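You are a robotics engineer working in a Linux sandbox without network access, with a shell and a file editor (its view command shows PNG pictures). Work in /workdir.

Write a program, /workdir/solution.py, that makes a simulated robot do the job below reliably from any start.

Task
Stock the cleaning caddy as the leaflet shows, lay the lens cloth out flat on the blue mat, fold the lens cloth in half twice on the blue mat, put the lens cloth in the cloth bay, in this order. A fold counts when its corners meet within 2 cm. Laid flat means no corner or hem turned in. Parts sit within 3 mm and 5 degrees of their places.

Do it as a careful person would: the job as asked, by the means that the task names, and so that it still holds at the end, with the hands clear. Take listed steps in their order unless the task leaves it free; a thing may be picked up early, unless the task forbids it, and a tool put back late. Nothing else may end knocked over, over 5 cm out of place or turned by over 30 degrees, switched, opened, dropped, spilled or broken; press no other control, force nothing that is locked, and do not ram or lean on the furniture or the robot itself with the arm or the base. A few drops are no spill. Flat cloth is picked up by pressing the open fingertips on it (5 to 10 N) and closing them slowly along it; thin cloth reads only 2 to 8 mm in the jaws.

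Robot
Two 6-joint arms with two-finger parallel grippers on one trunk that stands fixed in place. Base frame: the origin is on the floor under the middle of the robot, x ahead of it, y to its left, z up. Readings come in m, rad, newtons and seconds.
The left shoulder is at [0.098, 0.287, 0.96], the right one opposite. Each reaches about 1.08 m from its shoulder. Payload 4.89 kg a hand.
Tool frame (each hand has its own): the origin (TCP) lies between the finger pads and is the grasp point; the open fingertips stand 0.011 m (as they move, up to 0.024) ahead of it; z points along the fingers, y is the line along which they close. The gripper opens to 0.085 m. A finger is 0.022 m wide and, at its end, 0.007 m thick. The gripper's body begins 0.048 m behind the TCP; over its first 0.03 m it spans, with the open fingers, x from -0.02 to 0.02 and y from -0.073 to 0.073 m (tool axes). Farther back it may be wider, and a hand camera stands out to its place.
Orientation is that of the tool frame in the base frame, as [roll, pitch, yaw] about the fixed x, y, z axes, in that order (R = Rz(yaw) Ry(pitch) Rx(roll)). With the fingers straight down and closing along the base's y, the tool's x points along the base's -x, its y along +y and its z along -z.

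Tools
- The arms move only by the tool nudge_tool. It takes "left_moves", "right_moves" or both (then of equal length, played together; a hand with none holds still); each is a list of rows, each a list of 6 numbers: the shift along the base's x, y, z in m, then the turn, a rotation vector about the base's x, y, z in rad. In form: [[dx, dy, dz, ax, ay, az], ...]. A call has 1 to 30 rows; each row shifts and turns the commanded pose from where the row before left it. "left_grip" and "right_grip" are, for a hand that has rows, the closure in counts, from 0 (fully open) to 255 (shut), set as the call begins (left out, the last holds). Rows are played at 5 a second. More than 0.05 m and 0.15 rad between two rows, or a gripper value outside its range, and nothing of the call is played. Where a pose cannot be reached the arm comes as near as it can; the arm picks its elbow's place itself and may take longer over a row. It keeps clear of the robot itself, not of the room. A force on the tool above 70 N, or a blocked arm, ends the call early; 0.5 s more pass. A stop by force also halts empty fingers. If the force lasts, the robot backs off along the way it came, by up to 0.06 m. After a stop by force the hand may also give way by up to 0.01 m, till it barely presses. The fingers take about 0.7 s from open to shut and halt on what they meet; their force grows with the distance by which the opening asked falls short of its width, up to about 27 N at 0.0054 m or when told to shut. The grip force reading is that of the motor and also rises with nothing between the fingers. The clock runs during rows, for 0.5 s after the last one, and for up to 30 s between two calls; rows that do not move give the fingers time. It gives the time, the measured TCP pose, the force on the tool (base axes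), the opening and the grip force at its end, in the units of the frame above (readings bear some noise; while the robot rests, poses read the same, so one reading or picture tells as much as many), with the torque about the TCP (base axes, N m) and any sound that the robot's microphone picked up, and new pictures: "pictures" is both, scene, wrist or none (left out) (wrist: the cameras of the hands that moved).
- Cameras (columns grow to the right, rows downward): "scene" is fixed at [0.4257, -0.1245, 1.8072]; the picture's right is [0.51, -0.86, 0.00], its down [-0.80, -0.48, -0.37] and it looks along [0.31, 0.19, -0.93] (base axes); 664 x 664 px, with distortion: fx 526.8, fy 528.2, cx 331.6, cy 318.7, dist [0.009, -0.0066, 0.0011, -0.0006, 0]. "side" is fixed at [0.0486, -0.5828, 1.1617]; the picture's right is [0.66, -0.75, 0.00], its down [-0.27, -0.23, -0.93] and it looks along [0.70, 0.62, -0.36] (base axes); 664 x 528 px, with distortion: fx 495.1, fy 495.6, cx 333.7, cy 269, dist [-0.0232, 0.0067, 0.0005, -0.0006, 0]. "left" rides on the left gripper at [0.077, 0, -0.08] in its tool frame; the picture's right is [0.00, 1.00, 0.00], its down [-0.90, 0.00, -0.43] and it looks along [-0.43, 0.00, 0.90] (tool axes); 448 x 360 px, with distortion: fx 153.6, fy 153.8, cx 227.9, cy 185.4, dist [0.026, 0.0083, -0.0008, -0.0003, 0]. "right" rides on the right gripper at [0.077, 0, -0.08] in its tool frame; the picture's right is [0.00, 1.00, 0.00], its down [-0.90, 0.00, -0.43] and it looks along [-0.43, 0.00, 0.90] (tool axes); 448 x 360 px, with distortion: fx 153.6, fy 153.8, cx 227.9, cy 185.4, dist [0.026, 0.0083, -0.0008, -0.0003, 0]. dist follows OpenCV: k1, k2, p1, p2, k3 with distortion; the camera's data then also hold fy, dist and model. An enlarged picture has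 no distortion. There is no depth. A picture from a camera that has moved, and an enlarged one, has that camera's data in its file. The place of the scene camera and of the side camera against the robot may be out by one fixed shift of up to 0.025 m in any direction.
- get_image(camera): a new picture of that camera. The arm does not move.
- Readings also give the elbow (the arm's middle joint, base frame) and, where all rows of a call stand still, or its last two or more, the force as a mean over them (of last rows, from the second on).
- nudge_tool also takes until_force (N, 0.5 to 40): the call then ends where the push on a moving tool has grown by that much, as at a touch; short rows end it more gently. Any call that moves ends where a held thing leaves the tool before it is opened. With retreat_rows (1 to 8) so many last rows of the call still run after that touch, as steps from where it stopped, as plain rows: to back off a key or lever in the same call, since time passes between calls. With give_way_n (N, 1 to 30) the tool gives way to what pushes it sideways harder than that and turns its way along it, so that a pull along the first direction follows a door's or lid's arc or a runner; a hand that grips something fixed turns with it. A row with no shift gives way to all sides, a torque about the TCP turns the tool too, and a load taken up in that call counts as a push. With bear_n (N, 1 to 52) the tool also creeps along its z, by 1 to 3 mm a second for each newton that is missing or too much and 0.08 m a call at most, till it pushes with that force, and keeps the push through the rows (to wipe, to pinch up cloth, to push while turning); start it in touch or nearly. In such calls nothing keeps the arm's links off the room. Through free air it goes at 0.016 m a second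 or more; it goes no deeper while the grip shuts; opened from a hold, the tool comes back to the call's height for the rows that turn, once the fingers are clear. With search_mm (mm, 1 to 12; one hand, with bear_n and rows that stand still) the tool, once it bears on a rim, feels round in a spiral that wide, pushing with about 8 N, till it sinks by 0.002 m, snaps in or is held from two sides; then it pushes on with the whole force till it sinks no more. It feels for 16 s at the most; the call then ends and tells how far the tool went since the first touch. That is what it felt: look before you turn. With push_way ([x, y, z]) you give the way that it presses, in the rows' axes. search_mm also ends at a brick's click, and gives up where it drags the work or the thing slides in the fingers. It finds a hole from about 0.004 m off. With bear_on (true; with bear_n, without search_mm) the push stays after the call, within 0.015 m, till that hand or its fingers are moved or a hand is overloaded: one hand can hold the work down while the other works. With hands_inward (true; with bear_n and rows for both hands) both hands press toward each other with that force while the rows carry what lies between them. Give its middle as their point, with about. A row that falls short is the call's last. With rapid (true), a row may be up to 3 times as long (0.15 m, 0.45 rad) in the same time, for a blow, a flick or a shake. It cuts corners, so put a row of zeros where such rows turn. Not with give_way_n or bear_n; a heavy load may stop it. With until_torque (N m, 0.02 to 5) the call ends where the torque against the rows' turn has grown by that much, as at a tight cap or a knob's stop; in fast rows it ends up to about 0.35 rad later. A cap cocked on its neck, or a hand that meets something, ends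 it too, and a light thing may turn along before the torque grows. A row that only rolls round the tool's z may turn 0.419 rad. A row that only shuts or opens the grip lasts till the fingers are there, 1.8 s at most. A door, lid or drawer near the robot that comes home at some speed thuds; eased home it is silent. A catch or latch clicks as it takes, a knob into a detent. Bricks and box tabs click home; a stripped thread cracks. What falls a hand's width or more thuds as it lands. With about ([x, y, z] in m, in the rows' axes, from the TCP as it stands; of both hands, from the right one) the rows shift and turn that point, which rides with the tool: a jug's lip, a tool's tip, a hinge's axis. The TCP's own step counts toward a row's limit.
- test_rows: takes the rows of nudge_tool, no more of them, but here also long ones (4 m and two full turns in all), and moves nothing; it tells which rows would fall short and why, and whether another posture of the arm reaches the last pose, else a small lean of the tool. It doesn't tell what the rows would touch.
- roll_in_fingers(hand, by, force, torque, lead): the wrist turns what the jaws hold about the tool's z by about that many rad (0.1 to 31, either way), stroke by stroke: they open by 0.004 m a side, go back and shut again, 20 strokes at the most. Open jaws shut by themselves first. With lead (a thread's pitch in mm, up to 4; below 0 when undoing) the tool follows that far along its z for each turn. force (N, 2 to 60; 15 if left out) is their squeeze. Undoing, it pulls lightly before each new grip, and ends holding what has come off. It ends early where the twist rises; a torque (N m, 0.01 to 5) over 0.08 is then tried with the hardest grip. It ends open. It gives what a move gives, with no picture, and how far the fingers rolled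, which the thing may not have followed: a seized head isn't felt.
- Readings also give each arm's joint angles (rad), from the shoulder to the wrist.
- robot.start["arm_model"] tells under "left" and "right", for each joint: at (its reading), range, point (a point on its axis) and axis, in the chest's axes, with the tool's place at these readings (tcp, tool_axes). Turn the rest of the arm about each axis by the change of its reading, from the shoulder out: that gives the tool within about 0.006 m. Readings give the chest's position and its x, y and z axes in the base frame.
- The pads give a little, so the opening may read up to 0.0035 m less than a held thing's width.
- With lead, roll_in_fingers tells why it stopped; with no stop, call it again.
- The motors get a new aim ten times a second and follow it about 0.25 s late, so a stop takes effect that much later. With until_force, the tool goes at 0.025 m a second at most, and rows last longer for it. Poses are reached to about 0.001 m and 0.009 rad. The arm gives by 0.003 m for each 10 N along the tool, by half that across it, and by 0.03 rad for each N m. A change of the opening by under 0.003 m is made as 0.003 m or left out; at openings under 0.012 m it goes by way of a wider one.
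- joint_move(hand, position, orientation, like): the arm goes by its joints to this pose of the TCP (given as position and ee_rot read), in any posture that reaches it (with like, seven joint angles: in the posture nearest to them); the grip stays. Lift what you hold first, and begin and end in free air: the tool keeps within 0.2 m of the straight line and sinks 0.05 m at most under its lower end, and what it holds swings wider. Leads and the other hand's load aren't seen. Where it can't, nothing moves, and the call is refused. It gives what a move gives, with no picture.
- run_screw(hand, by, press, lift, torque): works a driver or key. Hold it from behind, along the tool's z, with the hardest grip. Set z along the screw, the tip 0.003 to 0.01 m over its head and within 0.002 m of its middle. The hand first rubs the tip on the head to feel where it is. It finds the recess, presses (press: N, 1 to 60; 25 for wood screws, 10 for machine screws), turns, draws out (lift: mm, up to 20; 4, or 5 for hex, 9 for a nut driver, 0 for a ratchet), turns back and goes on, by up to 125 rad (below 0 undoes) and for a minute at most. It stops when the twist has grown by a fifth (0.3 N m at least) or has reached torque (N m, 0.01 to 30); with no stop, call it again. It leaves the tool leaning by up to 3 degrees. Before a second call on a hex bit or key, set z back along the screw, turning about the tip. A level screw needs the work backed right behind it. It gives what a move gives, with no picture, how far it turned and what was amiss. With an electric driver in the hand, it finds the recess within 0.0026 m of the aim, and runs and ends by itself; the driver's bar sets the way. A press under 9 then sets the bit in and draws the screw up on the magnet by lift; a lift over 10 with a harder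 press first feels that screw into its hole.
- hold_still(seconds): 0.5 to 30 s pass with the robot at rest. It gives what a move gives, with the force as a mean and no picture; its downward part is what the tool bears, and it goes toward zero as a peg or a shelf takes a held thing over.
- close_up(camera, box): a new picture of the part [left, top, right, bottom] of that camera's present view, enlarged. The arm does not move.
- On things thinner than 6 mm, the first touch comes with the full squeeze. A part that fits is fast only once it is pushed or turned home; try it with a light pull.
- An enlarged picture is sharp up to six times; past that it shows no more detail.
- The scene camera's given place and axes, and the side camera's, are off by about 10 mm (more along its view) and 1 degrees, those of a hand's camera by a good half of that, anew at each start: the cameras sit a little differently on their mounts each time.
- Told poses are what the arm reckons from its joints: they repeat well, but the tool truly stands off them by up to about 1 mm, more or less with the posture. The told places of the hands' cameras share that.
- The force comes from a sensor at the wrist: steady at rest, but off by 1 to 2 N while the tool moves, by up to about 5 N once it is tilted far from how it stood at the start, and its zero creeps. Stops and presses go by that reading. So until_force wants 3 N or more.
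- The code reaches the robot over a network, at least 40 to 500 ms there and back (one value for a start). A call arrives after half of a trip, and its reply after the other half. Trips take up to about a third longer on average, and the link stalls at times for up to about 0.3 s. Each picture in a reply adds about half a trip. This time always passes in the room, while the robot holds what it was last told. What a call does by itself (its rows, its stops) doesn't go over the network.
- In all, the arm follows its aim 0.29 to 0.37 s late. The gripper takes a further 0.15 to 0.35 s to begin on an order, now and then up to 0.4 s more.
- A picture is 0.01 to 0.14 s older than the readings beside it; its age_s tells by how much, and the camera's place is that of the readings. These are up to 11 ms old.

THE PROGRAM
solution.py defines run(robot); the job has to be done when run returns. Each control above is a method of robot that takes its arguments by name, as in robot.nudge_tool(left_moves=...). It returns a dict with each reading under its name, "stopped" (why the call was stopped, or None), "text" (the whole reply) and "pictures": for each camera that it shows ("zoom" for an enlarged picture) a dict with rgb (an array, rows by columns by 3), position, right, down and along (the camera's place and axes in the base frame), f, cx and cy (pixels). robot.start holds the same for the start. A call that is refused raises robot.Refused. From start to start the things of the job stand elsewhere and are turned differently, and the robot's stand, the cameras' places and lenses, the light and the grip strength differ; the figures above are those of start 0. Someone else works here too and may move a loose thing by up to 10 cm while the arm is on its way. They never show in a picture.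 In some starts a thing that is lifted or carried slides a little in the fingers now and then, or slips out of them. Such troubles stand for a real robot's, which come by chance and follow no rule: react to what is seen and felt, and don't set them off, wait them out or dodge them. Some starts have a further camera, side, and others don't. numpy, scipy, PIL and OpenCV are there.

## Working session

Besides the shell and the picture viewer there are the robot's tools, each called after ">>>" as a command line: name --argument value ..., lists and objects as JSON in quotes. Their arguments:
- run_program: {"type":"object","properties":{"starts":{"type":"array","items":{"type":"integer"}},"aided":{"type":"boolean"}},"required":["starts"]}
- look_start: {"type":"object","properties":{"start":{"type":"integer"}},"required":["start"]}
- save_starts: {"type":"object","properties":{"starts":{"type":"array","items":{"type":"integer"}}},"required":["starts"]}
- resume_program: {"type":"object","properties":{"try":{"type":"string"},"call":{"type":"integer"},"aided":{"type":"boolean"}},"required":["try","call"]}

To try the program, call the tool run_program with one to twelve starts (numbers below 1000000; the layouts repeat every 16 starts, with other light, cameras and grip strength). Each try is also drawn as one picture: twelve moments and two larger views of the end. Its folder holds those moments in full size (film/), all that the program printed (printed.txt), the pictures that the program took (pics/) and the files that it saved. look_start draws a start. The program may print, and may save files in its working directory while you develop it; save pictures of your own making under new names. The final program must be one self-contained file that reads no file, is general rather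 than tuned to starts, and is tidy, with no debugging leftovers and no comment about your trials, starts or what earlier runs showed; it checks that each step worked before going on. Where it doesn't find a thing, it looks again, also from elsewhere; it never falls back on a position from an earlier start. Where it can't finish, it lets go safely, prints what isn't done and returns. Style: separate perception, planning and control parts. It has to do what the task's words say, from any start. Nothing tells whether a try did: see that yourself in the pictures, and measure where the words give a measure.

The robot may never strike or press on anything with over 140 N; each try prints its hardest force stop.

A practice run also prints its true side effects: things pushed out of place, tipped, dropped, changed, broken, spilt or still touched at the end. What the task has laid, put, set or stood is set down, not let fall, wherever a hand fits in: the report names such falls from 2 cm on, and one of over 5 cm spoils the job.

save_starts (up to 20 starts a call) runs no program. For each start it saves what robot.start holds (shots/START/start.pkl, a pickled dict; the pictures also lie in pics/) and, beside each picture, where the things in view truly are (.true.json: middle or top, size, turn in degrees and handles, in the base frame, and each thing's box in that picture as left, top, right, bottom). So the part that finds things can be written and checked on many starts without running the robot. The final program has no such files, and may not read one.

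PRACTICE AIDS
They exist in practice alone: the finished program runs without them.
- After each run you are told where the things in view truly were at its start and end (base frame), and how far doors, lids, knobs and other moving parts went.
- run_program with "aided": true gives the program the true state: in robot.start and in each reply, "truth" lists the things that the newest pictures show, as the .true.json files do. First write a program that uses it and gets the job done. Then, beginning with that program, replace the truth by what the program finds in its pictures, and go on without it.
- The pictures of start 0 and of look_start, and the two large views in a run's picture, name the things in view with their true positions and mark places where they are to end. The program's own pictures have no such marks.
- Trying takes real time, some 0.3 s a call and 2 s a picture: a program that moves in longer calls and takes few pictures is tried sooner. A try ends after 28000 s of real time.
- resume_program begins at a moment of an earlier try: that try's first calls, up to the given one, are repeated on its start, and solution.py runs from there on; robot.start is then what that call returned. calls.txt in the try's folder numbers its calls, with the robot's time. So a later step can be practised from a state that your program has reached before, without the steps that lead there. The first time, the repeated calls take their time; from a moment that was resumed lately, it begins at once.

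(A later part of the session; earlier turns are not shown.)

>>> run_program --starts '[224,225,226,227,230,231,233,236,238,249,234,239]' --aided true

```text
start 224: the program ran to its end; ended at 696 s after 435 calls; force stops 0; side effects: none; picture: runs/055_start224/film.png
truly, at the start (base frame, m): cleaning caddy middle [0.836, -0.302, 0.756], turned -15.0 degrees; lens cleaner bottle middle [0.793, 0.25, 0.786], turned 87.0 degrees; rinse bottle middle [0.762, 0.351, 0.786], turned 49.0 degrees; air blower middle [0.714, 0.223, 0.801], turned 127.0 degrees; swab tube middle [0.655, 0.355, 0.782], turned 132.0 degrees; lens brush middle [0.679, 0.546, 0.787], turned -170.0 degrees; loupe middle [0.78, 0.508, 0.767], turned 140.0 degrees; lens tissue pack middle [0.764, 0.445, 0.776], turned -10.0 degrees; lens cloth middle [0.885, 0.273, 0.747], its own corners [[0.877, 0.367, 0.756], [0.86, 0.147, 0.743], [0.894, 0.31, 0.744], [0.891, 0.218, 0.756]], 35% lying open; blue mat top [0.818, -0.025, 0.742], turned -90.0 degrees; cloth bay top [0.819, -0.366, 0.745], turned -15.0 degrees
truly, at the end (base frame, m): cleaning caddy middle [0.772, -0.297, 0.756], turned -90.0 degrees; lens cleaner bottle middle [0.906, -0.232, 0.793], turned -4.0 degrees; rinse bottle middle [0.906, -0.298, 0.793], turned -40.0 degrees; air blower middle [0.903, -0.362, 0.807], turned 33.0 degrees; swab tube middle [0.844, -0.225, 0.79], turned 45.0 degrees; lens brush middle [0.844, -0.274, 0.794], turned 101.0 degrees; loupe middle [0.842, -0.326, 0.774], turned 103.0 degrees; lens tissue pack middle [0.836, -0.377, 0.782], turned 180.0 degrees; lens cloth middle [0.713, -0.297, 0.754], its own corners [[0.781, -0.374, 0.759], [0.769, -0.364, 0.745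], [0.77, -0.371, 0.746], [0.779, -0.369, 0.749]], 25% lying open; blue mat top [0.818, -0.025, 0.742], turned -90.0 degrees; cloth bay top [0.706, -0.296, 0.745], turned -90.0 degrees
The caddy is stocked.
The lens cloth lies flat.
The lens cloth is folded once.
The lens cloth is folded twice.
The lens cloth lies in the cloth bay; the job is done.

start 225: the program ran to its end; ended at 687 s after 403 calls; force stops 0; side effects: none; picture: runs/055_start225/film.png
truly, at the start (base frame, m): cleaning caddy middle [0.748, -0.5, 0.755], turned 2.0 degrees; lens cleaner bottle middle [0.803, 0.126, 0.786], turned 124.0 degrees; rinse bottle middle [0.762, 0.287, 0.786], turned 41.0 degrees; air blower middle [0.738, 0.406, 0.801], turned -100.0 degrees; swab tube middle [0.842, 0.359, 0.782], turned -139.0 degrees; lens brush middle [0.694, 0.305, 0.787], turned 165.0 degrees; loupe middle [0.661, 0.241, 0.767], turned -180.0 degrees; lens tissue pack middle [0.66, 0.157, 0.776], turned -102.0 degrees; lens cloth middle [0.906, 0.209, 0.747], its own corners [[0.894, 0.301, 0.756], [0.889, 0.083, 0.741], [0.914, 0.247, 0.744], [0.916, 0.154, 0.757]], 35% lying open; blue mat top [0.818, -0.125, 0.742], turned -90.0 degrees; cloth bay top [0.75, -0.566, 0.744], turned 2.0 degrees
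truly, at the end (base frame, m): cleaning caddy middle [0.772, -0.332, 0.757], turned -91.0 degrees; lens cleaner bottle middle [0.906, -0.268, 0.794], turned 29.0 degrees; rinse bottle middle [0.906, -0.334, 0.793], turned -49.0 degrees; air blower middle [0.903, -0.399, 0.808], turned 170.0 degrees; swab tube middle [0.844, -0.261, 0.791], turned 137.0 degrees; lens brush middle [0.845, -0.31, 0.795], turned 67.0 degrees; loupe middle [0.843, -0.361, 0.775], turned 93.0 degrees; lens tissue pack middle [0.837, -0.412, 0.782], turned 179.0 degrees; lens cloth middle [0.704, -0.33, 0.755], its own corners [[0.769, -0.402, 0.753], [0.701, -0.318, 0.757], [0.771, -0.409, 0.75], [0.772, -0.404, 0.75]], 25% lying open; blue mat top [0.818, -0.125, 0.742], turned -90.0 degrees; cloth bay top [0.706, -0.331, 0.746], turned -91.0 degrees
The caddy is stocked.
The lens cloth lies flat.
The lens cloth is folded once.
The lens cloth is folded twice.
The lens cloth lies in the cloth bay; the job is done.

start 226: the program ran to its end; ended at 754 s after 467 calls; force stops 0; side effects: none; picture: runs/055_start226/film.png
truly, at the start (base frame, m): cleaning caddy middle [0.825, -0.462, 0.755], turned 7.0 degrees; lens cleaner bottle middle [0.737, 0.232, 0.786], turned -125.0 degrees; rinse bottle middle [0.705, 0.131, 0.787], turned -165.0 degrees; air blower middle [0.877, 0.423, 0.801], turned 94.0 degrees; swab tube middle [0.677, 0.19, 0.782], turned 110.0 degrees; lens brush middle [0.914, 0.489, 0.787], turned 180.0 degrees; loupe middle [0.718, 0.394, 0.767], turned -62.0 degrees; lens tissue pack middle [0.818, 0.272, 0.776], turned 48.0 degrees; lens cloth middle [0.956, 0.259, 0.747], its own corners [[0.944, 0.351, 0.756], [0.939, 0.133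, 0.741], [0.964, 0.297, 0.744], [0.966, 0.204, 0.757]], 35% lying open; blue mat top [0.868, -0.075, 0.742], turned -90.0 degrees; cloth bay top [0.834, -0.528, 0.744], turned 7.0 degrees
truly, at the end (base frame, m): cleaning caddy middle [0.821, -0.279, 0.757], turned -91.0 degrees; lens cleaner bottle middle [0.956, -0.215, 0.794], turned 149.0 degrees; rinse bottle middle [0.954, -0.282, 0.793], turned 105.0 degrees; air blower middle [0.951, -0.346, 0.808], turned 3.0 degrees; swab tube middle [0.894, -0.208, 0.791], turned 27.0 degrees; lens brush middle [0.894, -0.257, 0.795], turned 105.0 degrees; loupe middle [0.891, -0.308, 0.775], turned -149.0 degrees; lens tissue pack middle [0.884, -0.359, 0.782], turned -1.0 degrees; lens cloth middle [0.761, -0.275, 0.754], its own corners [[0.831, -0.332, 0.748], [0.815, -0.333, 0.746], [0.823, -0.348, 0.746], [0.826, -0.345, 0.752]], 25% lying open; blue mat top [0.868, -0.075, 0.742], turned -90.0 degrees; cloth bay top [0.755, -0.277, 0.746], turned -91.0 degrees
The caddy is stocked.
The lens cloth lies flat.
The lens cloth is folded once.
The lens cloth is folded twice.
The lens cloth lies in the cloth bay; the job is done.

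start 227: the program ran to its end; ended at 841 s after 435 calls; force stops 0; side effects: none; picture: runs/055_start227/film.png
truly, at the start (base frame, m): cleaning caddy middle [0.934, -0.315, 0.757], turned 166.0 degrees; lens cleaner bottle middle [0.828, 0.141, 0.786], turned -151.0 degrees; rinse bottle middle [0.694, 0.27, 0.786], turned 1.0 degrees; air blower middle [0.764, 0.269, 0.801], turned -110.0 degrees; swab tube middle [0.788, 0.378, 0.782], turned 87.0 degrees; lens brush middle [0.679, 0.149, 0.787], turned 100.0 degrees; loupe middle [0.702, 0.395, 0.767], turned -155.0 degrees; lens tissue pack middle [0.75, 0.144, 0.776], turned 6.0 degrees; lens cloth middle [0.969, 0.25, 0.747], its own corners [[0.96, 0.342, 0.756], [0.947, 0.125, 0.742], [0.979, 0.288, 0.744], [0.977, 0.195, 0.757]], 35% lying open; blue mat top [0.868, -0.125, 0.742], turned -90.0 degrees; cloth bay top [0.95, -0.251, 0.747], turned 166.0 degrees
truly, at the end (base frame, m): cleaning caddy middle [0.823, -0.318, 0.757], turned -91.0 degrees; lens cleaner bottle middle [0.957, -0.253, 0.795], turned 115.0 degrees; rinse bottle middle [0.956, -0.32, 0.793], turned -92.0 degrees; air blower middle [0.953, -0.384, 0.808], turned 159.0 degrees; swab tube middle [0.895, -0.247, 0.791], turned -5.0 degrees; lens brush middle [0.895, -0.295, 0.795], turned 29.0 degrees; loupe middle [0.893, -0.347, 0.775], turned 137.0 degrees; lens tissue pack middle [0.887, -0.398, 0.782], turned -1.0 degrees; lens cloth middle [0.771, -0.038, 0.75], its own corners [[0.853, -0.105, 0.743], [0.834, -0.103, 0.747], [0.834, -0.106, 0.752], [0.824, -0.104, 0.754]], 27% lying open; blue mat top [0.868, -0.125, 0.742], turned -90.0 degrees; cloth bay top [0.757, -0.317, 0.746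], turned -91.0 degrees
The caddy is stocked.
The lens cloth lies flat, but for a tip that stays curled.
The lens cloth is folded once.
The lens cloth is folded twice.
Not done: lay the lens cloth flat, fold it twice and put it in the cloth bay (time is up).

start 230: the program ran to its end; ended at 839 s after 414 calls; force stops 0; side effects: none; picture: runs/055_start230/film.png
truly, at the start (base frame, m): cleaning caddy middle [0.843, -0.274, 0.756], turned -172.0 degrees; lens cleaner bottle middle [0.772, 0.504, 0.786], turned 102.0 degrees; rinse bottle middle [0.64, 0.395, 0.786], turned 120.0 degrees; air blower middle [0.745, 0.399, 0.801], turned -9.0 degrees; swab tube middle [0.64, 0.33, 0.782], turned -84.0 degrees; lens brush middle [0.651, 0.464, 0.787], turned 94.0 degrees; loupe middle [0.705, 0.258, 0.767], turned -180.0 degrees; lens tissue pack middle [0.627, 0.246, 0.776], turned 33.0 degrees; lens cloth middle [0.907, 0.359, 0.747], its own corners [[0.894, 0.451, 0.756], [0.889, 0.233, 0.741], [0.914, 0.397, 0.744], [0.916, 0.304, 0.757]], 35% lying open; blue mat top [0.818, 0.025, 0.742], turned -90.0 degrees; cloth bay top [0.834, -0.209, 0.746], turned -172.0 degrees
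truly, at the end (base frame, m): cleaning caddy middle [0.771, -0.281, 0.755], turned -92.0 degrees; lens cleaner bottle middle [0.906, -0.219, 0.791], turned 10.0 degrees; rinse bottle middle [0.904, -0.285, 0.791], turned 12.0 degrees; air blower middle [0.9, -0.35, 0.807], turned -99.0 degrees; swab tube middle [0.845, -0.211, 0.788], turned -172.0 degrees; lens brush middle [0.843, -0.26, 0.793], turned 0.0 degrees; loupe middle [0.84, -0.312, 0.773], turned 106.0 degrees; lens tissue pack middle [0.832, -0.362, 0.782], turned -2.0 degrees; lens cloth middle [0.754, -0.001, 0.749], its own corners [[0.837, -0.072, 0.744], [0.829, -0.072, 0.746], [0.827, -0.07, 0.756], [0.808, -0.072, 0.759]], 27% lying open; blue mat top [0.818, 0.025, 0.742], turned -90.0 degrees; cloth bay top [0.705, -0.279, 0.744], turned -92.0 degrees
The caddy is stocked.
The lens cloth lies flat.
The lens cloth is folded once.
The lens cloth is folded twice.
Not done: lay the lens cloth flat, fold it twice and put it in the cloth bay (time is up).

start 231: the program ran to its end; ended at 712 s after 453 calls; force stops 0; side effects: none; picture: runs/055_start231/film.png
truly, at the start (base frame, m): cleaning caddy middle [0.915, -0.357, 0.757], turned 169.0 degrees; lens cleaner bottle middle [0.714, 0.214, 0.786], turned 21.0 degrees; rinse bottle middle [0.835, 0.273, 0.786], turned -78.0 degrees; air blower middle [0.77, 0.35, 0.801], turned 89.0 degrees; swab tube middle [0.784, 0.2, 0.782], turned -33.0 degrees; lens brush middle [0.663, 0.001, 0.787], turned 158.0 degrees; loupe middle [0.761, 0.423, 0.767], turned 106.0 degrees; lens tissue pack middle [0.781, 0.121, 0.776], turned 124.0 degrees; lens cloth middle [0.956, 0.209, 0.747], its own corners [[0.944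, 0.301, 0.756], [0.939, 0.083, 0.741], [0.964, 0.247, 0.744], [0.966, 0.154, 0.757]], 35% lying open; blue mat top [0.868, -0.125, 0.742], turned -90.0 degrees; cloth bay top [0.928, -0.292, 0.746], turned 169.0 degrees
truly, at the end (base frame, m): cleaning caddy middle [0.821, -0.336, 0.757], turned -91.0 degrees; lens cleaner bottle middle [0.955, -0.273, 0.794], turned -64.0 degrees; rinse bottle middle [0.955, -0.34, 0.793], turned -166.0 degrees; air blower middle [0.95, -0.405, 0.808], turned 2.0 degrees; swab tube middle [0.893, -0.265, 0.791], turned -112.0 degrees; lens brush middle [0.893, -0.314, 0.795], turned 73.0 degrees; loupe middle [0.892, -0.366, 0.775], turned 24.0 degrees; lens tissue pack middle [0.883, -0.417, 0.782], turned -2.0 degrees; lens cloth middle [0.762, -0.339, 0.754], its own corners [[0.828, -0.408, 0.756], [0.824, -0.384, 0.746], [0.828, -0.409, 0.748], [0.835, -0.406, 0.746]], 25% lying open; blue mat top [0.868, -0.125, 0.742], turned -90.0 degrees; cloth bay top [0.755, -0.334, 0.746], turned -91.0 degrees
The caddy is stocked.
The lens cloth lies flat.
The lens cloth is folded once.
The lens cloth is folded twice.
The lens cloth lies in the cloth bay; the job is done.

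start 233: the program ran to its end; ended at 833 s after 457 calls; force stops 0; side effects: none; picture: runs/055_start233/film.png
truly, at the start (base frame, m): cleaning caddy middle [0.832, -0.338, 0.756], turned 79.0 degrees; lens cleaner bottle middle [0.714, 0.154, 0.786], turned -172.0 degrees; rinse bottle middle [0.656, 0.18, 0.786], turned 99.0 degrees; air blower middle [0.704, 0.375, 0.801], turned 114.0 degrees; swab tube middle [0.796, 0.314, 0.782], turned -21.0 degrees; lens brush middle [0.729, 0.278, 0.787], turned -1.0 degrees; loupe middle [0.65, 0.258, 0.767], turned -124.0 degrees; lens tissue pack middle [0.787, 0.182, 0.776], turned -29.0 degrees; lens cloth middle [0.958, 0.311, 0.747], its own corners [[0.923, 0.397, 0.756], [0.971, 0.184, 0.743], [0.956, 0.35, 0.744], [0.98, 0.26, 0.757]], 35% lying open; blue mat top [0.818, -0.075, 0.742], turned -90.0 degrees; cloth bay top [0.897, -0.35, 0.745], turned 79.0 degrees
truly, at the end (base frame, m): cleaning caddy middle [0.771, -0.29, 0.757], turned -91.0 degrees; lens cleaner bottle middle [0.905, -0.226, 0.794], turned 92.0 degrees; rinse bottle middle [0.904, -0.292, 0.793], turned 7.0 degrees; air blower middle [0.902, -0.357, 0.808], turned 21.0 degrees; swab tube middle [0.844, -0.219, 0.791], turned -109.0 degrees; lens brush middle [0.843, -0.268, 0.795], turned -92.0 degrees; loupe middle [0.842, -0.318, 0.775], turned 141.0 degrees; lens tissue pack middle [0.834, -0.369, 0.782], turned 179.0 degrees; lens cloth middle [0.758, -0.003, 0.749], its own corners [[0.824, -0.073, 0.752], [0.829, -0.07, 0.744], [0.832, -0.075, 0.752], [0.814, -0.08, 0.757]], 28% lying open; blue mat top [0.818, -0.075, 0.742], turned -90.0 degrees; cloth bay top [0.705, -0.289, 0.746],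 turned -91.0 degrees
The caddy is stocked.
The lens cloth lies flat, but for a tip that stays curled.
The lens cloth is folded once.
The lens cloth is folded twice.
Not done: lay the lens cloth flat, fold it twice and put it in the cloth bay (time is up).

start 236: the program ran to its end; ended at 742 s after 404 calls; force stops 0; side effects: none; picture: runs/055_start236/film.png
truly, at the start (base frame, m): cleaning caddy middle [0.827, -0.33, 0.756], turned 19.0 degrees; lens cleaner bottle middle [0.735, 0.273, 0.786], turned 102.0 degrees; rinse bottle middle [0.644, 0.27, 0.786], turned -166.0 degrees; air blower middle [0.669, 0.445, 0.801], turned 72.0 degrees; swab tube middle [0.622, 0.335, 0.782], turned 141.0 degrees; lens brush middle [0.695, 0.374, 0.787], turned -179.0 degrees; loupe middle [0.676, 0.564, 0.767], turned 49.0 degrees; lens tissue pack middle [0.753, 0.347, 0.776], turned 173.0 degrees; lens cloth middle [0.907, 0.359, 0.747], its own corners [[0.894, 0.451, 0.756], [0.889, 0.233, 0.741], [0.914, 0.397, 0.744], [0.916, 0.304, 0.757]], 35% lying open; blue mat top [0.818, 0.025, 0.742], turned -90.0 degrees; cloth bay top [0.849, -0.392, 0.745], turned 19.0 degrees
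truly, at the end (base frame, m): cleaning caddy middle [0.772, -0.28, 0.755], turned -91.0 degrees; lens cleaner bottle middle [0.905, -0.215, 0.791], turned 8.0 degrees; rinse bottle middle [0.906, -0.282, 0.791], turned 106.0 degrees; air blower middle [0.903, -0.345, 0.807], turned -21.0 degrees; swab tube middle [0.843, -0.208, 0.788], turned 53.0 degrees; lens brush middle [0.843, -0.256, 0.793], turned 130.0 degrees; loupe middle [0.842, -0.308, 0.773], turned -45.0 degrees; lens tissue pack middle [0.835, -0.359, 0.782], turned -1.0 degrees; lens cloth middle [0.71, -0.275, 0.753], its own corners [[0.779, -0.348, 0.757], [0.75, -0.337, 0.745], [0.779, -0.339, 0.745], [0.783, -0.344, 0.751]], 25% lying open; blue mat top [0.818, 0.025, 0.742], turned -90.0 degrees; cloth bay top [0.706, -0.279, 0.744], turned -91.0 degrees
The caddy is stocked.
The lens cloth lies flat.
The lens cloth is folded once.
The lens cloth is folded twice.
The lens cloth lies in the cloth bay; the job is done.

start 238: the program ran to its end; ended at 835 s after 400 calls; force stops 0; side effects: none; picture: runs/055_start238/film.png
truly, at the start (base frame, m): cleaning caddy middle [0.79, -0.414, 0.755], turned 96.0 degrees; lens cleaner bottle middle [0.714, 0.153, 0.786], turned -45.0 degrees; rinse bottle middle [0.643, 0.147, 0.786], turned -80.0 degrees; air blower middle [0.799, 0.206, 0.801], turned -88.0 degrees; swab tube middle [0.646, 0.393, 0.782], turned -19.0 degrees; lens brush middle [0.775, 0.454, 0.787], turned 88.0 degrees; loupe middle [0.757, 0.372, 0.767], turned 134.0 degrees; lens tissue pack middle [0.684, 0.22, 0.776], turned -158.0 degrees; lens cloth middle [0.906, 0.259, 0.747], its own corners [[0.894, 0.351, 0.756], [0.889, 0.133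, 0.741], [0.914, 0.297, 0.744], [0.916, 0.204, 0.757]], 35% lying open; blue mat top [0.818, -0.075, 0.742], turned -90.0 degrees; cloth bay top [0.855, -0.406, 0.744], turned 96.0 degrees
truly, at the end (base frame, m): cleaning caddy middle [0.769, -0.277, 0.757], turned -92.0 degrees; lens cleaner bottle middle [0.904, -0.215, 0.794], turned -134.0 degrees; rinse bottle middle [0.903, -0.281, 0.793], turned -171.0 degrees; air blower middle [0.899, -0.346, 0.808], turned -177.0 degrees; swab tube middle [0.843, -0.207, 0.791], turned -110.0 degrees; lens brush middle [0.841, -0.256, 0.795], turned -2.0 degrees; loupe middle [0.84, -0.307, 0.775], turned 43.0 degrees; lens tissue pack middle [0.831, -0.358, 0.782], turned 178.0 degrees; lens cloth middle [0.719, -0.27, 0.755], its own corners [[0.791, -0.341, 0.763], [0.776, -0.328, 0.746], [0.779, -0.345, 0.75], [0.783, -0.339, 0.752]], 26% lying open; blue mat top [0.818, -0.075, 0.742], turned -90.0 degrees; cloth bay top [0.703, -0.274, 0.746], turned -92.0 degrees
The caddy is stocked.
The lens cloth lies flat.
The lens cloth is folded once.
The lens cloth is folded twice.
Not done: lay the lens cloth flat, fold it twice and put it in the cloth bay (time is up).

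start 249: the program ran to its end; ended at 839 s after 421 calls; force stops 0; side effects: none; picture: runs/055_start249/film.png
truly, at the start (base frame, m): cleaning caddy middle [0.832, -0.338, 0.756], turned 79.0 degrees; lens cleaner bottle middle [0.714, 0.154, 0.786], turned -172.0 degrees; rinse bottle middle [0.656, 0.18, 0.786], turned 99.0 degrees; air blower middle [0.704, 0.375, 0.801], turned 114.0 degrees; swab tube middle [0.796, 0.314, 0.782], turned -21.0 degrees; lens brush middle [0.729, 0.278, 0.787], turned -1.0 degrees; loupe middle [0.65, 0.258, 0.767], turned -124.0 degrees; lens tissue pack middle [0.787, 0.182, 0.776], turned -29.0 degrees; lens cloth middle [0.958, 0.311, 0.747], its own corners [[0.923, 0.397, 0.756], [0.971, 0.184, 0.743], [0.956, 0.35, 0.744], [0.98, 0.26, 0.757]], 35% lying open; blue mat top [0.818, -0.075, 0.742], turned -90.0 degrees; cloth bay top [0.897, -0.35, 0.745], turned 79.0 degrees
truly, at the end (base frame, m): cleaning caddy middle [0.71, -0.097, 0.757], turned 0.0 degrees; lens cleaner bottle middle [0.643, 0.036, 0.793], turned -176.0 degrees; rinse bottle middle [0.709, 0.036, 0.793], turned 97.0 degrees; air blower middle [0.773, 0.035, 0.809], turned 112.0 degrees; swab tube middle [0.709, 0.119, 0.784], turned -20.0 degrees; lens brush middle [0.685, -0.026, 0.795], turned -2.0 degrees; loupe middle [0.738, -0.025, 0.775], turned -121.0 degrees; lens tissue pack middle [0.787, -0.031, 0.784], turned -90.0 degrees; lens cloth middle [0.958, 0.311, 0.747], its own corners [[0.923, 0.397, 0.756], [0.971, 0.184, 0.743], [0.956, 0.35, 0.744], [0.98, 0.26, 0.757]], 35% lying open; blue mat top [0.818, -0.075, 0.742], turned -90.0 degrees; cloth bay top [0.71, -0.163, 0.746], turned 0.0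 degrees
Not done: stock the caddy; lay the lens cloth flat, fold it twice and put it in the cloth bay (time is up).

start 234: the program ran to its end; ended at 742 s after 442 calls; force stops 0; side effects: none; picture: runs/055_start234/film.png
truly, at the start (base frame, m): cleaning caddy middle [0.829, -0.33, 0.756], turned -132.0 degrees; lens cleaner bottle middle [0.659, 0.292, 0.786], turned 146.0 degrees; rinse bottle middle [0.747, 0.395, 0.786], turned -138.0 degrees; air blower middle [0.805, 0.504, 0.801], turned 58.0 degrees; swab tube middle [0.629, 0.368, 0.782], turned -30.0 degrees; lens brush middle [0.763, 0.211, 0.787], turned 160.0 degrees; loupe middle [0.741, 0.322, 0.767], turned 39.0 degrees; lens tissue pack middle [0.661, 0.442, 0.776], turned -64.0 degrees; lens cloth middle [0.887, 0.283, 0.747], its own corners [[0.872, 0.374, 0.756], [0.872, 0.155, 0.747], [0.894, 0.321, 0.744], [0.897, 0.229, 0.756]], 35% lying open; blue mat top [0.818, -0.025, 0.742], turned -90.0 degrees; cloth bay top [0.78, -0.285, 0.746], turned -132.0 degrees
truly, at the end (base frame, m): cleaning caddy middle [0.772, -0.282, 0.756], turned -91.0 degrees; lens cleaner bottle middle [0.906, -0.218, 0.793], turned 61.0 degrees; rinse bottle middle [0.906, -0.285, 0.793], turned 129.0 degrees; air blower middle [0.902, -0.349, 0.807], turned -33.0 degrees; swab tube middle [0.844, -0.211, 0.79], turned -117.0 degrees; lens brush middle [0.844, -0.26, 0.794], turned 71.0 degrees; loupe middle [0.843, -0.311, 0.774], turned -53.0 degrees; lens tissue pack middle [0.836, -0.361, 0.782], turned 179.0 degrees; lens cloth middle [0.717, -0.277, 0.754], its own corners [[0.771, -0.358, 0.753], [0.773, -0.338, 0.745], [0.786, -0.347, 0.749], [0.779, -0.347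, 0.749]], 25% lying open; blue mat top [0.818, -0.025, 0.742], turned -90.0 degrees; cloth bay top [0.706, -0.281, 0.745], turned -91.0 degrees
The caddy is stocked.
The lens cloth lies flat.
The lens cloth is folded once.
The lens cloth is folded twice.
The lens cloth lies in the cloth bay; the job is done.

start 239: the program ran to its end; ended at 853 s after 522 calls; force stops 0; side effects: none; picture: runs/055_start239/film.png
truly, at the start (base frame, m): cleaning caddy middle [0.797, -0.316, 0.757], turned 174.0 degrees; lens cleaner bottle middle [0.732, 0.125, 0.786], turned -106.0 degrees; rinse bottle middle [0.705, 0.235, 0.786], turned -34.0 degrees; air blower middle [0.844, 0.424, 0.801], turned 172.0 degrees; swab tube middle [0.763, 0.375, 0.782], turned -76.0 degrees; lens brush middle [0.784, 0.122, 0.787], turned -87.0 degrees; loupe middle [0.789, 0.305, 0.767], turned -111.0 degrees; lens tissue pack middle [0.857, 0.113, 0.776], turned 90.0 degrees; lens cloth middle [0.956, 0.209, 0.747], its own corners [[0.944, 0.301, 0.756], [0.939, 0.083, 0.741], [0.964, 0.247, 0.744], [0.966, 0.154, 0.757]], 35% lying open; blue mat top [0.868, -0.125, 0.742], turned -90.0 degrees; cloth bay top [0.804, -0.25, 0.747], turned 174.0 degrees
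truly, at the end (base frame, m): cleaning caddy middle [0.826, -0.506, 0.755], turned -89.0 degrees; lens cleaner bottle middle [0.958, -0.437, 0.791], turned 160.0 degrees; rinse bottle middle [0.959, -0.504, 0.791], turned -124.0 degrees; air blower middle [0.958, -0.568, 0.807], turned 85.0 degrees; swab tube middle [0.896, -0.432, 0.788], turned -169.0 degrees; lens brush middle [0.897, -0.482, 0.793], turned -173.0 degrees; loupe middle [0.898, -0.533, 0.773], turned 155.0 degrees; lens tissue pack middle [0.892, -0.584, 0.782], turned 1.0 degrees; lens cloth middle [0.917, -0.222, 0.754], its own corners [[0.909, -0.305, 0.762], [0.928, -0.31, 0.743], [0.935, -0.056, 0.747], [0.891, -0.278, 0.743]], 27% lying open; blue mat top [0.868, -0.125, 0.742], turned -90.0 degrees; cloth bay top [0.76, -0.507, 0.744], turned -89.0 degrees
The caddy is stocked.
The lens cloth lies flat.
The lens cloth is folded once.
The lens cloth is folded twice.
Not done: lay the lens cloth flat, fold it twice and put it in the cloth bay (time is up).
```

```bash
cd /workdir; for s in 224 225 226 227 230 231 233 236 238 234 239; do echo == $s; grep -E "GAP|STG|left lying" runs/055_start$s/log.txt | awk '!(/GAP f2/ && p==$0){print} {p=$0}' | cut -c1-150; done
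```

```text
== 224
GAP f1   D-A ( -1  -1  13) C-B ( -3   8   6)
GAP f1   D-A (-13   3   9) C-B (  0   8   2)
GAP f2   rel B: C (  3   5   1) D ( -1   1   9) A (-12   4  22) zB 1 max xy 15 xyz 26
GAP f2   rel B: C (  3   5   1) D ( -1   1   5) A ( -8  -2  18) zB 1 max xy 13 xyz 21
STG gather   C( -3   0   9) D( -7   4  24) A( -9   2  11) B-tip ( 17 -13   1) lean [-0.  0.  0.] open 0.0048
   left lying 0.00
STG taken    C( -3  -4   7) D( -7  -7  23) A( -9  -3  11) B-tip ( 16 -13  -4) lean [ 0.45 -0.    0.  ] open 0.0048
STG gather   C( -3  -4   7) D( -7  -7  23) A( -9  -3  11) B-tip ( 16 -12  -4) lean [ 0.45 -0.    0.  ] open 0.0048
STG hang     C( -6  -1   6) D(-14   0  21) A(-13   1   7) B-tip ( 16 -14   5) lean [ 0.19 -0.31  0.  ] open 0.0048
STG lowered  C( -4  -3   8) D(-10  -2  23) A(-11  -1  10) B-tip ( 18 -12   1) lean [ 0.2 -0.1  0. ] open 0.0048
STG leftoff  C( -4  -2   8) D(-10  -1  23) A(-11  -1  10) B-tip ( 18 -12   1) lean [ 0.2 -0.1  0. ] open 0.0048
STG leant    C( -4   0   8) D( -9   7  22) A(-11   3  10) B-tip ( 18 -12   5) lean [-0.15 -0.1   0.  ] open 0.0048
STG laid     C(  4   3   3) D(  7   3  19) A( -7  -9  27) B-tip ( 16 -12 -45) lean [-0.15 -0.1   0.  ] open 0.0376
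GAP bay  rel B: C (  4   3   3) D (  7   3  19) A ( -7  -9  27) zB 8 max xy 18 xyz 29
STG flatten  C(  6   0   3) D( 10   1  14) A(  2  -9  25) B-tip ( 21 -94 -38) lean [ 0. -0.  0.] open 0.0601
STG flatten  C(  2  -5   3) D( 12  -3  11) A( 12  -8  21) B-tip ( 24 -36 -44) lean [-0.  0.  0.] open 0.0601
GAP bay  rel B: C (  2  -5   3) D ( 12  -3  11) A ( 12  -8  21) zB 4 max xy 14 xyz 25
STG flatten  C(  1  -7   1) D( 10  -5   4) A( 12 -10  14) B-tip (  1  -8 -50) lean [-0.01 -0.    0.  ] open 0.0348
GAP bay  rel B: C (  1  -7   1) D ( 10  -5   4) A ( 12 -10  14) zB 3 max xy 16 xyz 21
== 225
GAP f1   D-A (  3  -5  -1) C-B (  6  11  -1)
GAP f1   D-A ( -2  -3   3) C-B ( -5  -5  -4)
GAP f2   rel B: C (  5  -9  -2) D (  7   5   8) A (  4   6  14) zB 6 max xy 15 xyz 22
GAP f2   rel B: C (  9 -10  -1) D (  8   5   6) A (  7  10  10) zB 3 max xy 20 xyz 23
STG gather   C(  6 -15  21) D(  0  -5  27) A(  0  -4  29) B-tip (  5   2 -11) lean [-0.  0.  0.] open 0.0040
   left lying 0.00
STG taken    C( 34 -24  16) D( 28 -18  26) A( 28 -19  28) B-tip (-23   9 -13) lean [ 0.44  0.   -0.  ] open 0.0040
STG gather   C( 34 -23  15) D( 28 -18  26) A( 28 -18  28) B-tip (-23   9 -13) lean [ 0.44  0.   -0.  ] open 0.0040
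STG hang     C(  3 -95  77) D( -6 -87  83) A( -6 -86  86) B-tip (  6  80 -67) lean [ 0.19 -0.3   0.  ] open 0.0040
STG lowered  C( 69 -81  10) D( 62 -73  18) A( 62 -73  21) B-tip (-58  67  -3) lean [ 0.2 -0.1  0. ] open 0.0040
STG leftoff  C( 71 -82   9) D( 63 -74  17) A( 63 -73  19) B-tip (-60  67  -2) lean [ 0.2 -0.1  0. ] open 0.0040
STG leant    C( 70 -75  17) D( 63 -64  19) A( 63 -63  21) B-tip (-60  67  -3) lean [-0.4  -0.09  0.  ] open 0.0040
STG laid     C( 64 -90  -6) D( 66 -81   9) A( 67 -80  12) B-tip (-59  67 -42) lean [-0.4  -0.09  0.  ] open 0.0380
GAP bay  rel B: C ( 64 -90  -6) D ( 66 -81   9) A ( 67 -80  12) zB 14 max xy 110 xyz 111
STG flatten  C( 64 -90  -4) D( 68 -84   8) A( 70 -81  10) B-tip (-38 -14 -36) lean [ 0. -0.  0.] open 0.0599
STG flatten  C( 70 -91  -5) D( 70 -86  -2) A( 67 -84   1) B-tip (-29  47 -34) lean [-0. -0.  0.] open 0.0608
GAP bay  rel B: C ( 70 -91  -5) D ( 70 -86  -2) A ( 67 -84   1) zB 15 max xy 115 xyz 115
STG flatten  C( 70 -91  -7) D( 71 -86  -7) A( 68 -84  -4) B-tip (-53  80 -38) lean [-0.01  0.    0.  ] open 0.0347
GAP bay  rel B: C ( 70 -91  -7) D ( 71 -86  -7) A ( 68 -84  -4) zB 15 max xy 115 xyz 115
== 226
GAP f1   D-A (  4  -9   8) C-B ( -3  -5   2)
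GAP f1   D-A (  4 -12  -2) C-B (  0  -3   0)
GAP f2   rel B: C (  5  -6   1) D ( -1  -4  14) A (  2   4  17) zB 1 max xy 10 xyz 19
GAP f2   rel B: C (  5  -6   1) D ( -1  -5  12) A (  2   4  13) zB 1 max xy 10 xyz 16
STG gather   C(  3 -11  15) D(  2  -4  23) A(  3  -4  19) B-tip (  7  -6  -6) lean [-0.  0.  0.] open 0.0060
   left lying 0.00
STG taken    C(  5 -17   9) D(  3 -15  19) A(  4 -13  16) B-tip (  5  -2  -8) lean [ 0.45  0.   -0.  ] open 0.0048
STG gather   C(  5 -17  10) D(  3 -15  19) A(  4 -13  16) B-tip (  6  -2  -8) lean [ 0.45 -0.    0.  ] open 0.0048
STG hang     C(  0 -14  15) D( -5  -9  23) A( -3  -9  20) B-tip (  8  -3  -6) lean [ 0.16 -0.31  0.  ] open 0.0043
STG lowered  C(  6 -15  17) D(  2 -11  24) A(  3 -10  21) B-tip (  5  -2  -9) lean [ 0.2  -0.11  0.  ] open 0.0043
STG leftoff  C(  5 -16  16) D(  2 -11  24) A(  3 -10  21) B-tip (  5  -1  -9) lean [ 0.2  -0.11  0.  ] open 0.0043
STG leant    C(  7 -10  21) D(  3  -3  28) A(  5  -3  24) B-tip (  4  -4  -9) lean [-0.14 -0.09  0.  ] open 0.0043
STG laid     C(  4 -14  20) D(  3 -10  24) A(  8  -8  21) B-tip (  6  -4 -49) lean [-0.14 -0.09  0.  ] open 0.0384
GAP bay  rel B: C (  4 -14  20) D (  3 -10  24) A (  8  -8  21) zB 4 max xy 15 xyz 26
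STG flatten  C(  8 -15  14) D(  9 -13  23) A( 12 -12  22) B-tip ( 20 -84 -46) lean [ 0.01 -0.    0.  ] open 0.0603
STG flatten  C(  7 -14   6) D( 12 -12  23) A( 10 -14  24) B-tip ( 25 -27 -45) lean [-0. -0.  0.] open 0.0601
GAP bay  rel B: C (  7 -14   6) D ( 12 -12  23) A ( 10 -14  24) zB 4 max xy 17 xyz 30
STG flatten  C(  8 -15   0) D( 11 -12   6) A( 16   1   2) B-tip (  0   4 -50) lean [-0. -0.  0.] open 0.0356
GAP bay  rel B: C (  8 -15   0) D ( 11 -12   6) A ( 16   1   2) zB 4 max xy 18 xyz 18
== 227
GAP f1   D-A (-296  13  14) C-B (-272  11  23)
GAP f1   D-A (-297  -6  43) C-B (-256   0  33)
GAP f2   rel B: C (  4   3  19) D ( -2  10  18) A ( 25   4   0) zB 1 max xy 28 xyz 33
GAP f2   rel B: C (  0  -3   5) D (-10  -1   7) A ( 19  -2  -4) zB 5 max xy 29 xyz 31
== 230
GAP f1   D-A (-300  15 -15) C-B (-296  12   0)
GAP f1   D-A (-286  10  33) C-B (-289   7  40)
GAP f2   rel B: C ( -3   4  16) D (-17   6  13) A (  8   0  -2) zB 4 max xy 26 xyz 30
GAP f2   rel B: C ( -2   2  10) D (-21   0  13) A (  8   0  -2) zB 4 max xy 29 xyz 33
== 231
GAP f1   D-A (  3  -2   4) C-B (  3  11   5)
GAP f1   D-A ( -3   1   3) C-B ( -2  -2   9)
GAP f2   rel B: C ( -1  -3   6) D (  1   0  13) A (  0   1  17) zB 1 max xy 4 xyz 17
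GAP f2   rel B: C ( -2  -4   4) D (  0   0  10) A ( -3   2  16) zB 1 max xy 6 xyz 16
STG gather   C(  1  -5  10) D(  0   0  18) A( -7   8  40) B-tip ( 11 -10  -1) lean [-0. -0.  0.] open 0.0063
   left lying 0.00
STG taken    C(  0  -9   8) D(  0  -9  16) A( -7 -11  40) B-tip ( 11  -8  -5) lean [ 0.45 -0.    0.  ] open 0.0059
STG gather   C(  0 -10   8) D(  0  -9  17) A( -7 -11  40) B-tip ( 11  -8  -5) lean [ 0.45 -0.    0.  ] open 0.0059
STG hang     C( -3  -8  10) D( -5  -4  18) A(-19   0  38) B-tip ( 11  -9   1) lean [ 0.19 -0.3   0.  ] open 0.0059
STG lowered  C( -1  -9   9) D( -1  -6  18) A(-13  -2  29) B-tip ( 12  -8  -2) lean [ 0.2 -0.1  0. ] open 0.0063
STG leftoff  C(  0  -8  10) D( -1  -5  18) A(-10  -1  35) B-tip ( 11  -9  -2) lean [ 0.2 -0.1  0. ] open 0.0059
STG leant    C(  1  -1  13) D(  1   5  20) A(-10  18  32) B-tip (  9  -9  -1) lean [-0.39 -0.09  0.  ] open 0.0048
STG laid     C(  6 -11   8) D(  4 -10  16) A(  3  -6  35) B-tip ( 14  -3 -52) lean [-0.39 -0.09  0.  ] open 0.0381
GAP bay  rel B: C (  6 -11   8) D (  4 -10  16) A (  3  -6  35) zB 4 max xy 13 xyz 36
STG flatten  C(  4 -15   6) D(  2 -17  15) A(  6 -11  35) B-tip ( 20 -82 -45) lean [-0. -0.  0.] open 0.0599
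STG flatten  C(  3 -17   8) D( 10 -14  10) A(  5 -17  18) B-tip ( 27 -17 -46) lean [-0.  0.  0.] open 0.0599
GAP bay  rel B: C (  3 -17   8) D ( 10 -14  10) A (  5 -17  18) zB 4 max xy 18 xyz 25
STG flatten  C(  4 -25   2) D( 11 -22   0) A(  4 -24  10) B-tip (  9  16 -49) lean [-0.  0.  0.] open 0.0348
GAP bay  rel B: C (  4 -25   2) D ( 11 -22   0) A (  4 -24  10) zB 4 max xy 25 xyz 26
== 233
GAP f1   D-A (  7   5   8) C-B ( -8  14  10)
GAP f1   D-A (  2  -1   0) C-B (-11   7  14)
GAP f2   rel B: C (  3  -4  10) D (-15  -8  14) A ( -3  -4  11) zB 2 max xy 18 xyz 22
GAP f2   rel B: C (  3  -5   8) D (-15 -10  13) A ( -5  -3   8) zB 2 max xy 19 xyz 22
== 236
GAP f1   D-A (  3   8   9) C-B (  0   4   1)
GAP f1   D-A (  0   5   2) C-B ( -2  -3  -1)
GAP f2   rel B: C (  6  -4   1) D (  5  -2   8) A (  4  -6  11) zB 1 max xy 7 xyz 13
GAP f2   rel B: C (  6  -4   1) D (  5  -2   8) A (  3  -5   9) zB 1 max xy 7 xyz 11
STG gather   C(  2  -1   2) D(  9  -5  16) A(  8  -5  30) B-tip (  4 -11  -4) lean [-0. -0.  0.] open 0.0048
   left lying 0.00
STG taken    C(  2  -2   2) D(  8 -12  13) A(  8 -17  26) B-tip (  4  -9 -10) lean [ 0.45 -0.    0.  ] open 0.0048
STG gather   C(  3  -2   2) D(  9 -12  13) A(  8 -18  26) B-tip (  4  -8 -10) lean [ 0.45 -0.01  0.  ] open 0.0048
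STG hang     C(  2  -1   3) D(  4  -8  18) A( -2  -9  31) B-tip (  5 -11  -5) lean [ 0.15 -0.33  0.  ] open 0.0048
STG lowered  C(  3  -1   4) D(  8  -7  17) A(  6 -10  31) B-tip (  5 -10  -7) lean [ 0.2  -0.09  0.  ] open 0.0048
STG leftoff  C(  3  -1   4) D(  8  -8  17) A(  6 -10  31) B-tip (  5  -9  -7) lean [ 0.2 -0.1  0. ] open 0.0048
STG leant    C(  4   0   4) D(  9  -1  19) A(  7   1  33) B-tip (  5 -11  -4) lean [-0.15 -0.1   0.  ] open 0.0044
STG laid     C(  9  -3   4) D( 13  -7  22) A( 17  -6  33) B-tip (  3  -8 -53) lean [-0.15 -0.1   0.  ] open 0.0385
GAP bay  rel B: C (  9  -3   4) D ( 13  -7  22) A ( 17  -6  33) zB 3 max xy 18 xyz 38
STG flatten  C(  9  -2   0) D( 16  -7  18) A( 19  -9  30) B-tip ( 19 -89 -45) lean [-0.   -0.01  0.  ] open 0.0601
STG flatten  C(  9  -1   0) D( 15  -8  15) A( 18  -7  22) B-tip ( 22 -24 -46) lean [-0.01 -0.    0.  ] open 0.0605
GAP bay  rel B: C (  9  -1   0) D ( 15  -8  15) A ( 18  -7  22) zB 3 max xy 19 xyz 29
STG flatten  C( 29  -2   0) D( 33  -7   6) A( 29 -11  12) B-tip (-18  -7 -52) lean [-0.01 -0.01  0.  ] open 0.0348
GAP bay  rel B: C ( 29  -2   0) D ( 33  -7   6) A ( 29 -11  12) zB 3 max xy 34 xyz 34
== 238
GAP f1   D-A (  5  -2   3) C-B (  5   9  -2)
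GAP f1   D-A ( -2   0   3) C-B (  0  -1   4)
GAP f2   rel B: C (  1  -6   1) D (  3  -4  11) A (  6  -3  17) zB 1 max xy 7 xyz 18
GAP f2   rel B: C (  1  -6   1) D (  3  -5   8) A (  5  -2  14) zB 1 max xy 6 xyz 15
STG gather   C(  1  -6  12) D(  3  -3  16) A(  4  -4  27) B-tip (  8  -8  -1) lean [-0.  0.  0.] open 0.0064
   left lying 0.00
STG taken    C(  1 -13   8) D(  2 -11  13) A(  3 -17  23) B-tip (  8  -6  -4) lean [ 0.45 -0.    0.  ] open 0.0061
STG gather   C(  1 -13   8) D(  2 -11  13) A(  3 -16  23) B-tip (  8  -7  -4) lean [ 0.46 -0.    0.  ] open 0.0061
STG hang     C( -3 -10  12) D( -3  -6  16) A( -5  -9  27) B-tip (  9  -8   0) lean [ 0.17 -0.32  0.  ] open 0.0061
STG lowered  C(  1 -10  11) D(  2  -6  15) A(  2 -10  27) B-tip (  8  -7  -2) lean [ 0.2  -0.11  0.  ] open 0.0061
STG leftoff  C(  0 -11  12) D(  1  -7  15) A(  1 -10  27) B-tip (  9  -7  -2) lean [ 0.2  -0.11  0.  ] open 0.0061
STG leant    C(  1  -6  15) D(  1  -1  18) A(  1   0  29) B-tip (  9  -8  -1) lean [-0.16 -0.09  0.  ] open 0.0052
STG laid     C(  2 -12   9) D(  4  -8   8) A(  9 -12  24) B-tip ( 15  -5 -54) lean [-0.16 -0.09  0.  ] open 0.0380
GAP bay  rel B: C (  2 -12   9) D (  4  -8   8) A (  9 -12  24) zB 4 max xy 15 xyz 28
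STG flatten  C(  2 -17   6) D(  1 -14  14) A(  9 -17  21) B-tip ( 20 -93 -47) lean [ 0. -0.  0.] open 0.0600
STG flatten  C(  3 -17   4) D(  7 -11   6) A( 15 -13  17) B-tip ( 38 -27 -46) lean [-0.  0.  0.] open 0.0603
== 234
GAP f1   D-A (  4  -3   0) C-B (  6  15  -1)
GAP f1   D-A (  1  -3   0) C-B ( -9  -2   8)
GAP f2   rel B: C (  1  -4   7) D ( -8  -1  15) A ( -4  -1  17) zB 4 max xy 9 xyz 17
GAP f2   rel B: C (  3  -4   4) D ( -5  -1   7) A ( -2   0   8) zB 5 max xy 9 xyz 9
STG gather   C( -8  -6  19) D( -9   0   9) A( -8  -1  14) B-tip ( 16  -6  -5) lean [-0.  0.  0.] open 0.0054
   left lying 0.00
STG taken    C( -8 -15  16) D( -9  -5  10) A( -8  -9  14) B-tip ( 16  -2  -9) lean [ 0.45 -0.    0.  ] open 0.0054
STG gather   C( -9 -14  13) D(-10  -4   7) A( -9  -8  11) B-tip ( 17  -3  -6) lean [ 0.45 -0.    0.  ] open 0.0054
STG hang     C(-13 -11  14) D(-12  -2   6) A(-13  -5  10) B-tip ( 17  -5  -1) lean [ 0.18 -0.31  0.  ] open 0.0054
STG lowered  C( -9 -12  16) D(-10  -4   8) A(-10  -6  13) B-tip ( 17  -3  -5) lean [ 0.2 -0.1  0. ] open 0.0054
STG leftoff  C( -9 -11  17) D(-10  -3   8) A(-10  -6  13) B-tip ( 17  -3  -5) lean [ 0.19 -0.1   0.  ] open 0.0054
STG leant    C( -9  -6  18) D(-10  -1   8) A(-10  -2  13) B-tip ( 17  -4  -2) lean [-0.15 -0.09  0.  ] open 0.0051
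STG laid     C(  2  -6  10) D(  1   4   5) A( -1  -8  14) B-tip ( 14  -6 -50) lean [-0.15 -0.09  0.  ] open 0.0384
GAP bay  rel B: C (  2  -6  10) D (  1   4   5) A ( -1  -8  14) zB 3 max xy 12 xyz 16
STG flatten  C(  7  -9   8) D(  5   3   3) A(  0 -11  12) B-tip ( 19 -83 -46) lean [ 0.   -0.01  0.  ] open 0.0598
STG flatten  C( 14  -9   2) D(  6  -8   3) A(  0 -16   9) B-tip ( 27 -33 -46) lean [-0. -0.  0.] open 0.0595
GAP bay  rel B: C ( 14  -9   2) D (  6  -8   3) A (  0 -16   9) zB 4 max xy 17 xyz 18
STG flatten  C( 13  -9   4) D(  6  -9   4) A( -2 -20   8) B-tip (  0   4 -50) lean [ 0. -0.  0.] open 0.0347
GAP bay  rel B: C ( 13  -9   4) D (  6  -9   4) A ( -2 -20   8) zB 3 max xy 20 xyz 22
== 239
GAP f1   D-A (  0  -1   1) C-B (  2  16  -1)
GAP f1   D-A ( -1  -5   2) C-B ( -1  17  -1)
GAP f2   rel B: C (  7   3   1) D ( -5  -6  17) A ( -4  -2  17) zB 1 max xy 15 xyz 22
GAP f2   rel B: C (  8   0   2) D ( -3  -7  11) A ( -3  -2  10) zB 1 max xy 13 xyz 16
STG gather   C(  9  -9  16) D(  5  -8  20) A(  4  -3  33) B-tip (  6  -5   1) lean [ 0.  0. -0.] open 0.0049
   left lying 0.00
STG taken    C(  9 -16   9) D(  6 -16  14) A(  5 -17  28) B-tip (  5  -5  -1) lean [ 0.45 -0.    0.  ] open 0.0049
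STG gather   C( 10 -16   9) D(  6 -16  14) A(  5 -18  28) B-tip (  6  -4  -1) lean [ 0.45 -0.    0.  ] open 0.0049
STG hang     C(  4 -14  14) D(  0 -12  17) A( -6 -10  31) B-tip (  5  -5   3) lean [ 0.22 -0.3   0.  ] open 0.0049
STG lowered  C(  7 -13  13) D(  3 -12  17) A(  1 -10  31) B-tip (  5  -5   1) lean [ 0.2  -0.11  0.  ] open 0.0049
STG leftoff  C(  7 -14  14) D(  3 -13  18) A(  0 -10  32) B-tip (  6  -5   1) lean [ 0.19 -0.11  0.  ] open 0.0049
STG leant    C(  6  -5  20) D(  4   0  22) A(  1   9  32) B-tip (  6  -4   3) lean [-0.4  -0.09  0.  ] open 0.0049
STG laid     C( 21   1  10) D( 14  -3  16) A(  5 -14  20) B-tip (  7  -7 -51) lean [-0.4  -0.09  0.  ] open 0.0376
GAP bay  rel B: C ( 21   1  10) D ( 14  -3  16) A (  5 -14  20) zB 5 max xy 22 xyz 25
STG flatten  C( 22   2   7) D( 15  -6  13) A(  2 -17  22) B-tip ( 15 -80 -43) lean [-0. -0.  0.] open 0.0604
STG flatten  C( 21   3   3) D( 13  -9   9) A(  3 -13  13) B-tip ( 24 -36 -43) lean [-0. -0.  0.] open 0.0612
GAP bay  rel B: C ( 21   3   3) D ( 13  -9   9) A (  3 -13  13) zB 5 max xy 24 xyz 26
STG flatten  C( 19  12   1) D( 13 -10   5) A(  3 -15  14) B-tip ( -6  -4 -51) lean [-0.  0.  0.] open 0.0350
GAP bay  rel B: C ( 19  12   1) D ( 13 -10   5) A (  3 -15  14) zB 3 max xy 31 xyz 34
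GAP bay  rel B: C ( 19  12   1) D ( 13 -10   5) A (  3 -15  14) zB 3 max xy 31 xyz 34
```

```bash
cd /workdir && sed -n '/stock_part lens brush/,$p' runs/055_start249/log.txt | grep -v "caddy 0\|look_for_parts" | cut -c1-130 | head -120
```

```text
[109 162]  > stock_part lens brush
[124 184] seated lens brush 0.00 [1.3 0.7 0.3] tilt 0
[124 184]  > stock_part swab tube
   [130 193] stopped: stopped in row 5 (left hand): the held thing left the tool; the commanded pose is now the measured o
   held False 0.00 [0. 0. 0.]
[130 193]    > put_down_here
   not put
[132 196] seated swab tube 0.00 [-156.7 -335.5    8.3] tilt 0
   [147 222] stopped: stopped in row 7 (left hand): the held thing left the tool; the commanded pose is now the measured o
   held False 0.86 [0. 0. 0.]
[147 222]    > put_down_here
   not put
[149 224] seated swab tube 0.00 [ -71.1 -144.5    7.3] tilt 11
[171 272] found swab tube 0.45 [-2.5 -1.3 -1.8] tilt 11
   not taken
[234 424]  > stock_part lens tissue pack
[249 448] seated lens tissue pack 0.00 [ 1.  -0.4  0.1] tilt 0
[249 448]  > stock_part swab tube
[260 468] found swab tube 0.47 [-2.6 -1.5 -1.8] tilt 11
   not taken
[345 662] found swab tube 0.46 [-2.7 -1.3 -1.8] tilt 11
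[345 662]  > stock_part swab tube
   not taken
[370 717] found swab tube 0.46 [-2.6 -1.6 -1.8] tilt 11
   not taken
EXC time is up
[420 834] > give_up
END [838.5, 421]
MAT [ 0.8192 -0.0757 -0.0005  0.7422] -0.22099999999999992 rss 277.128
```

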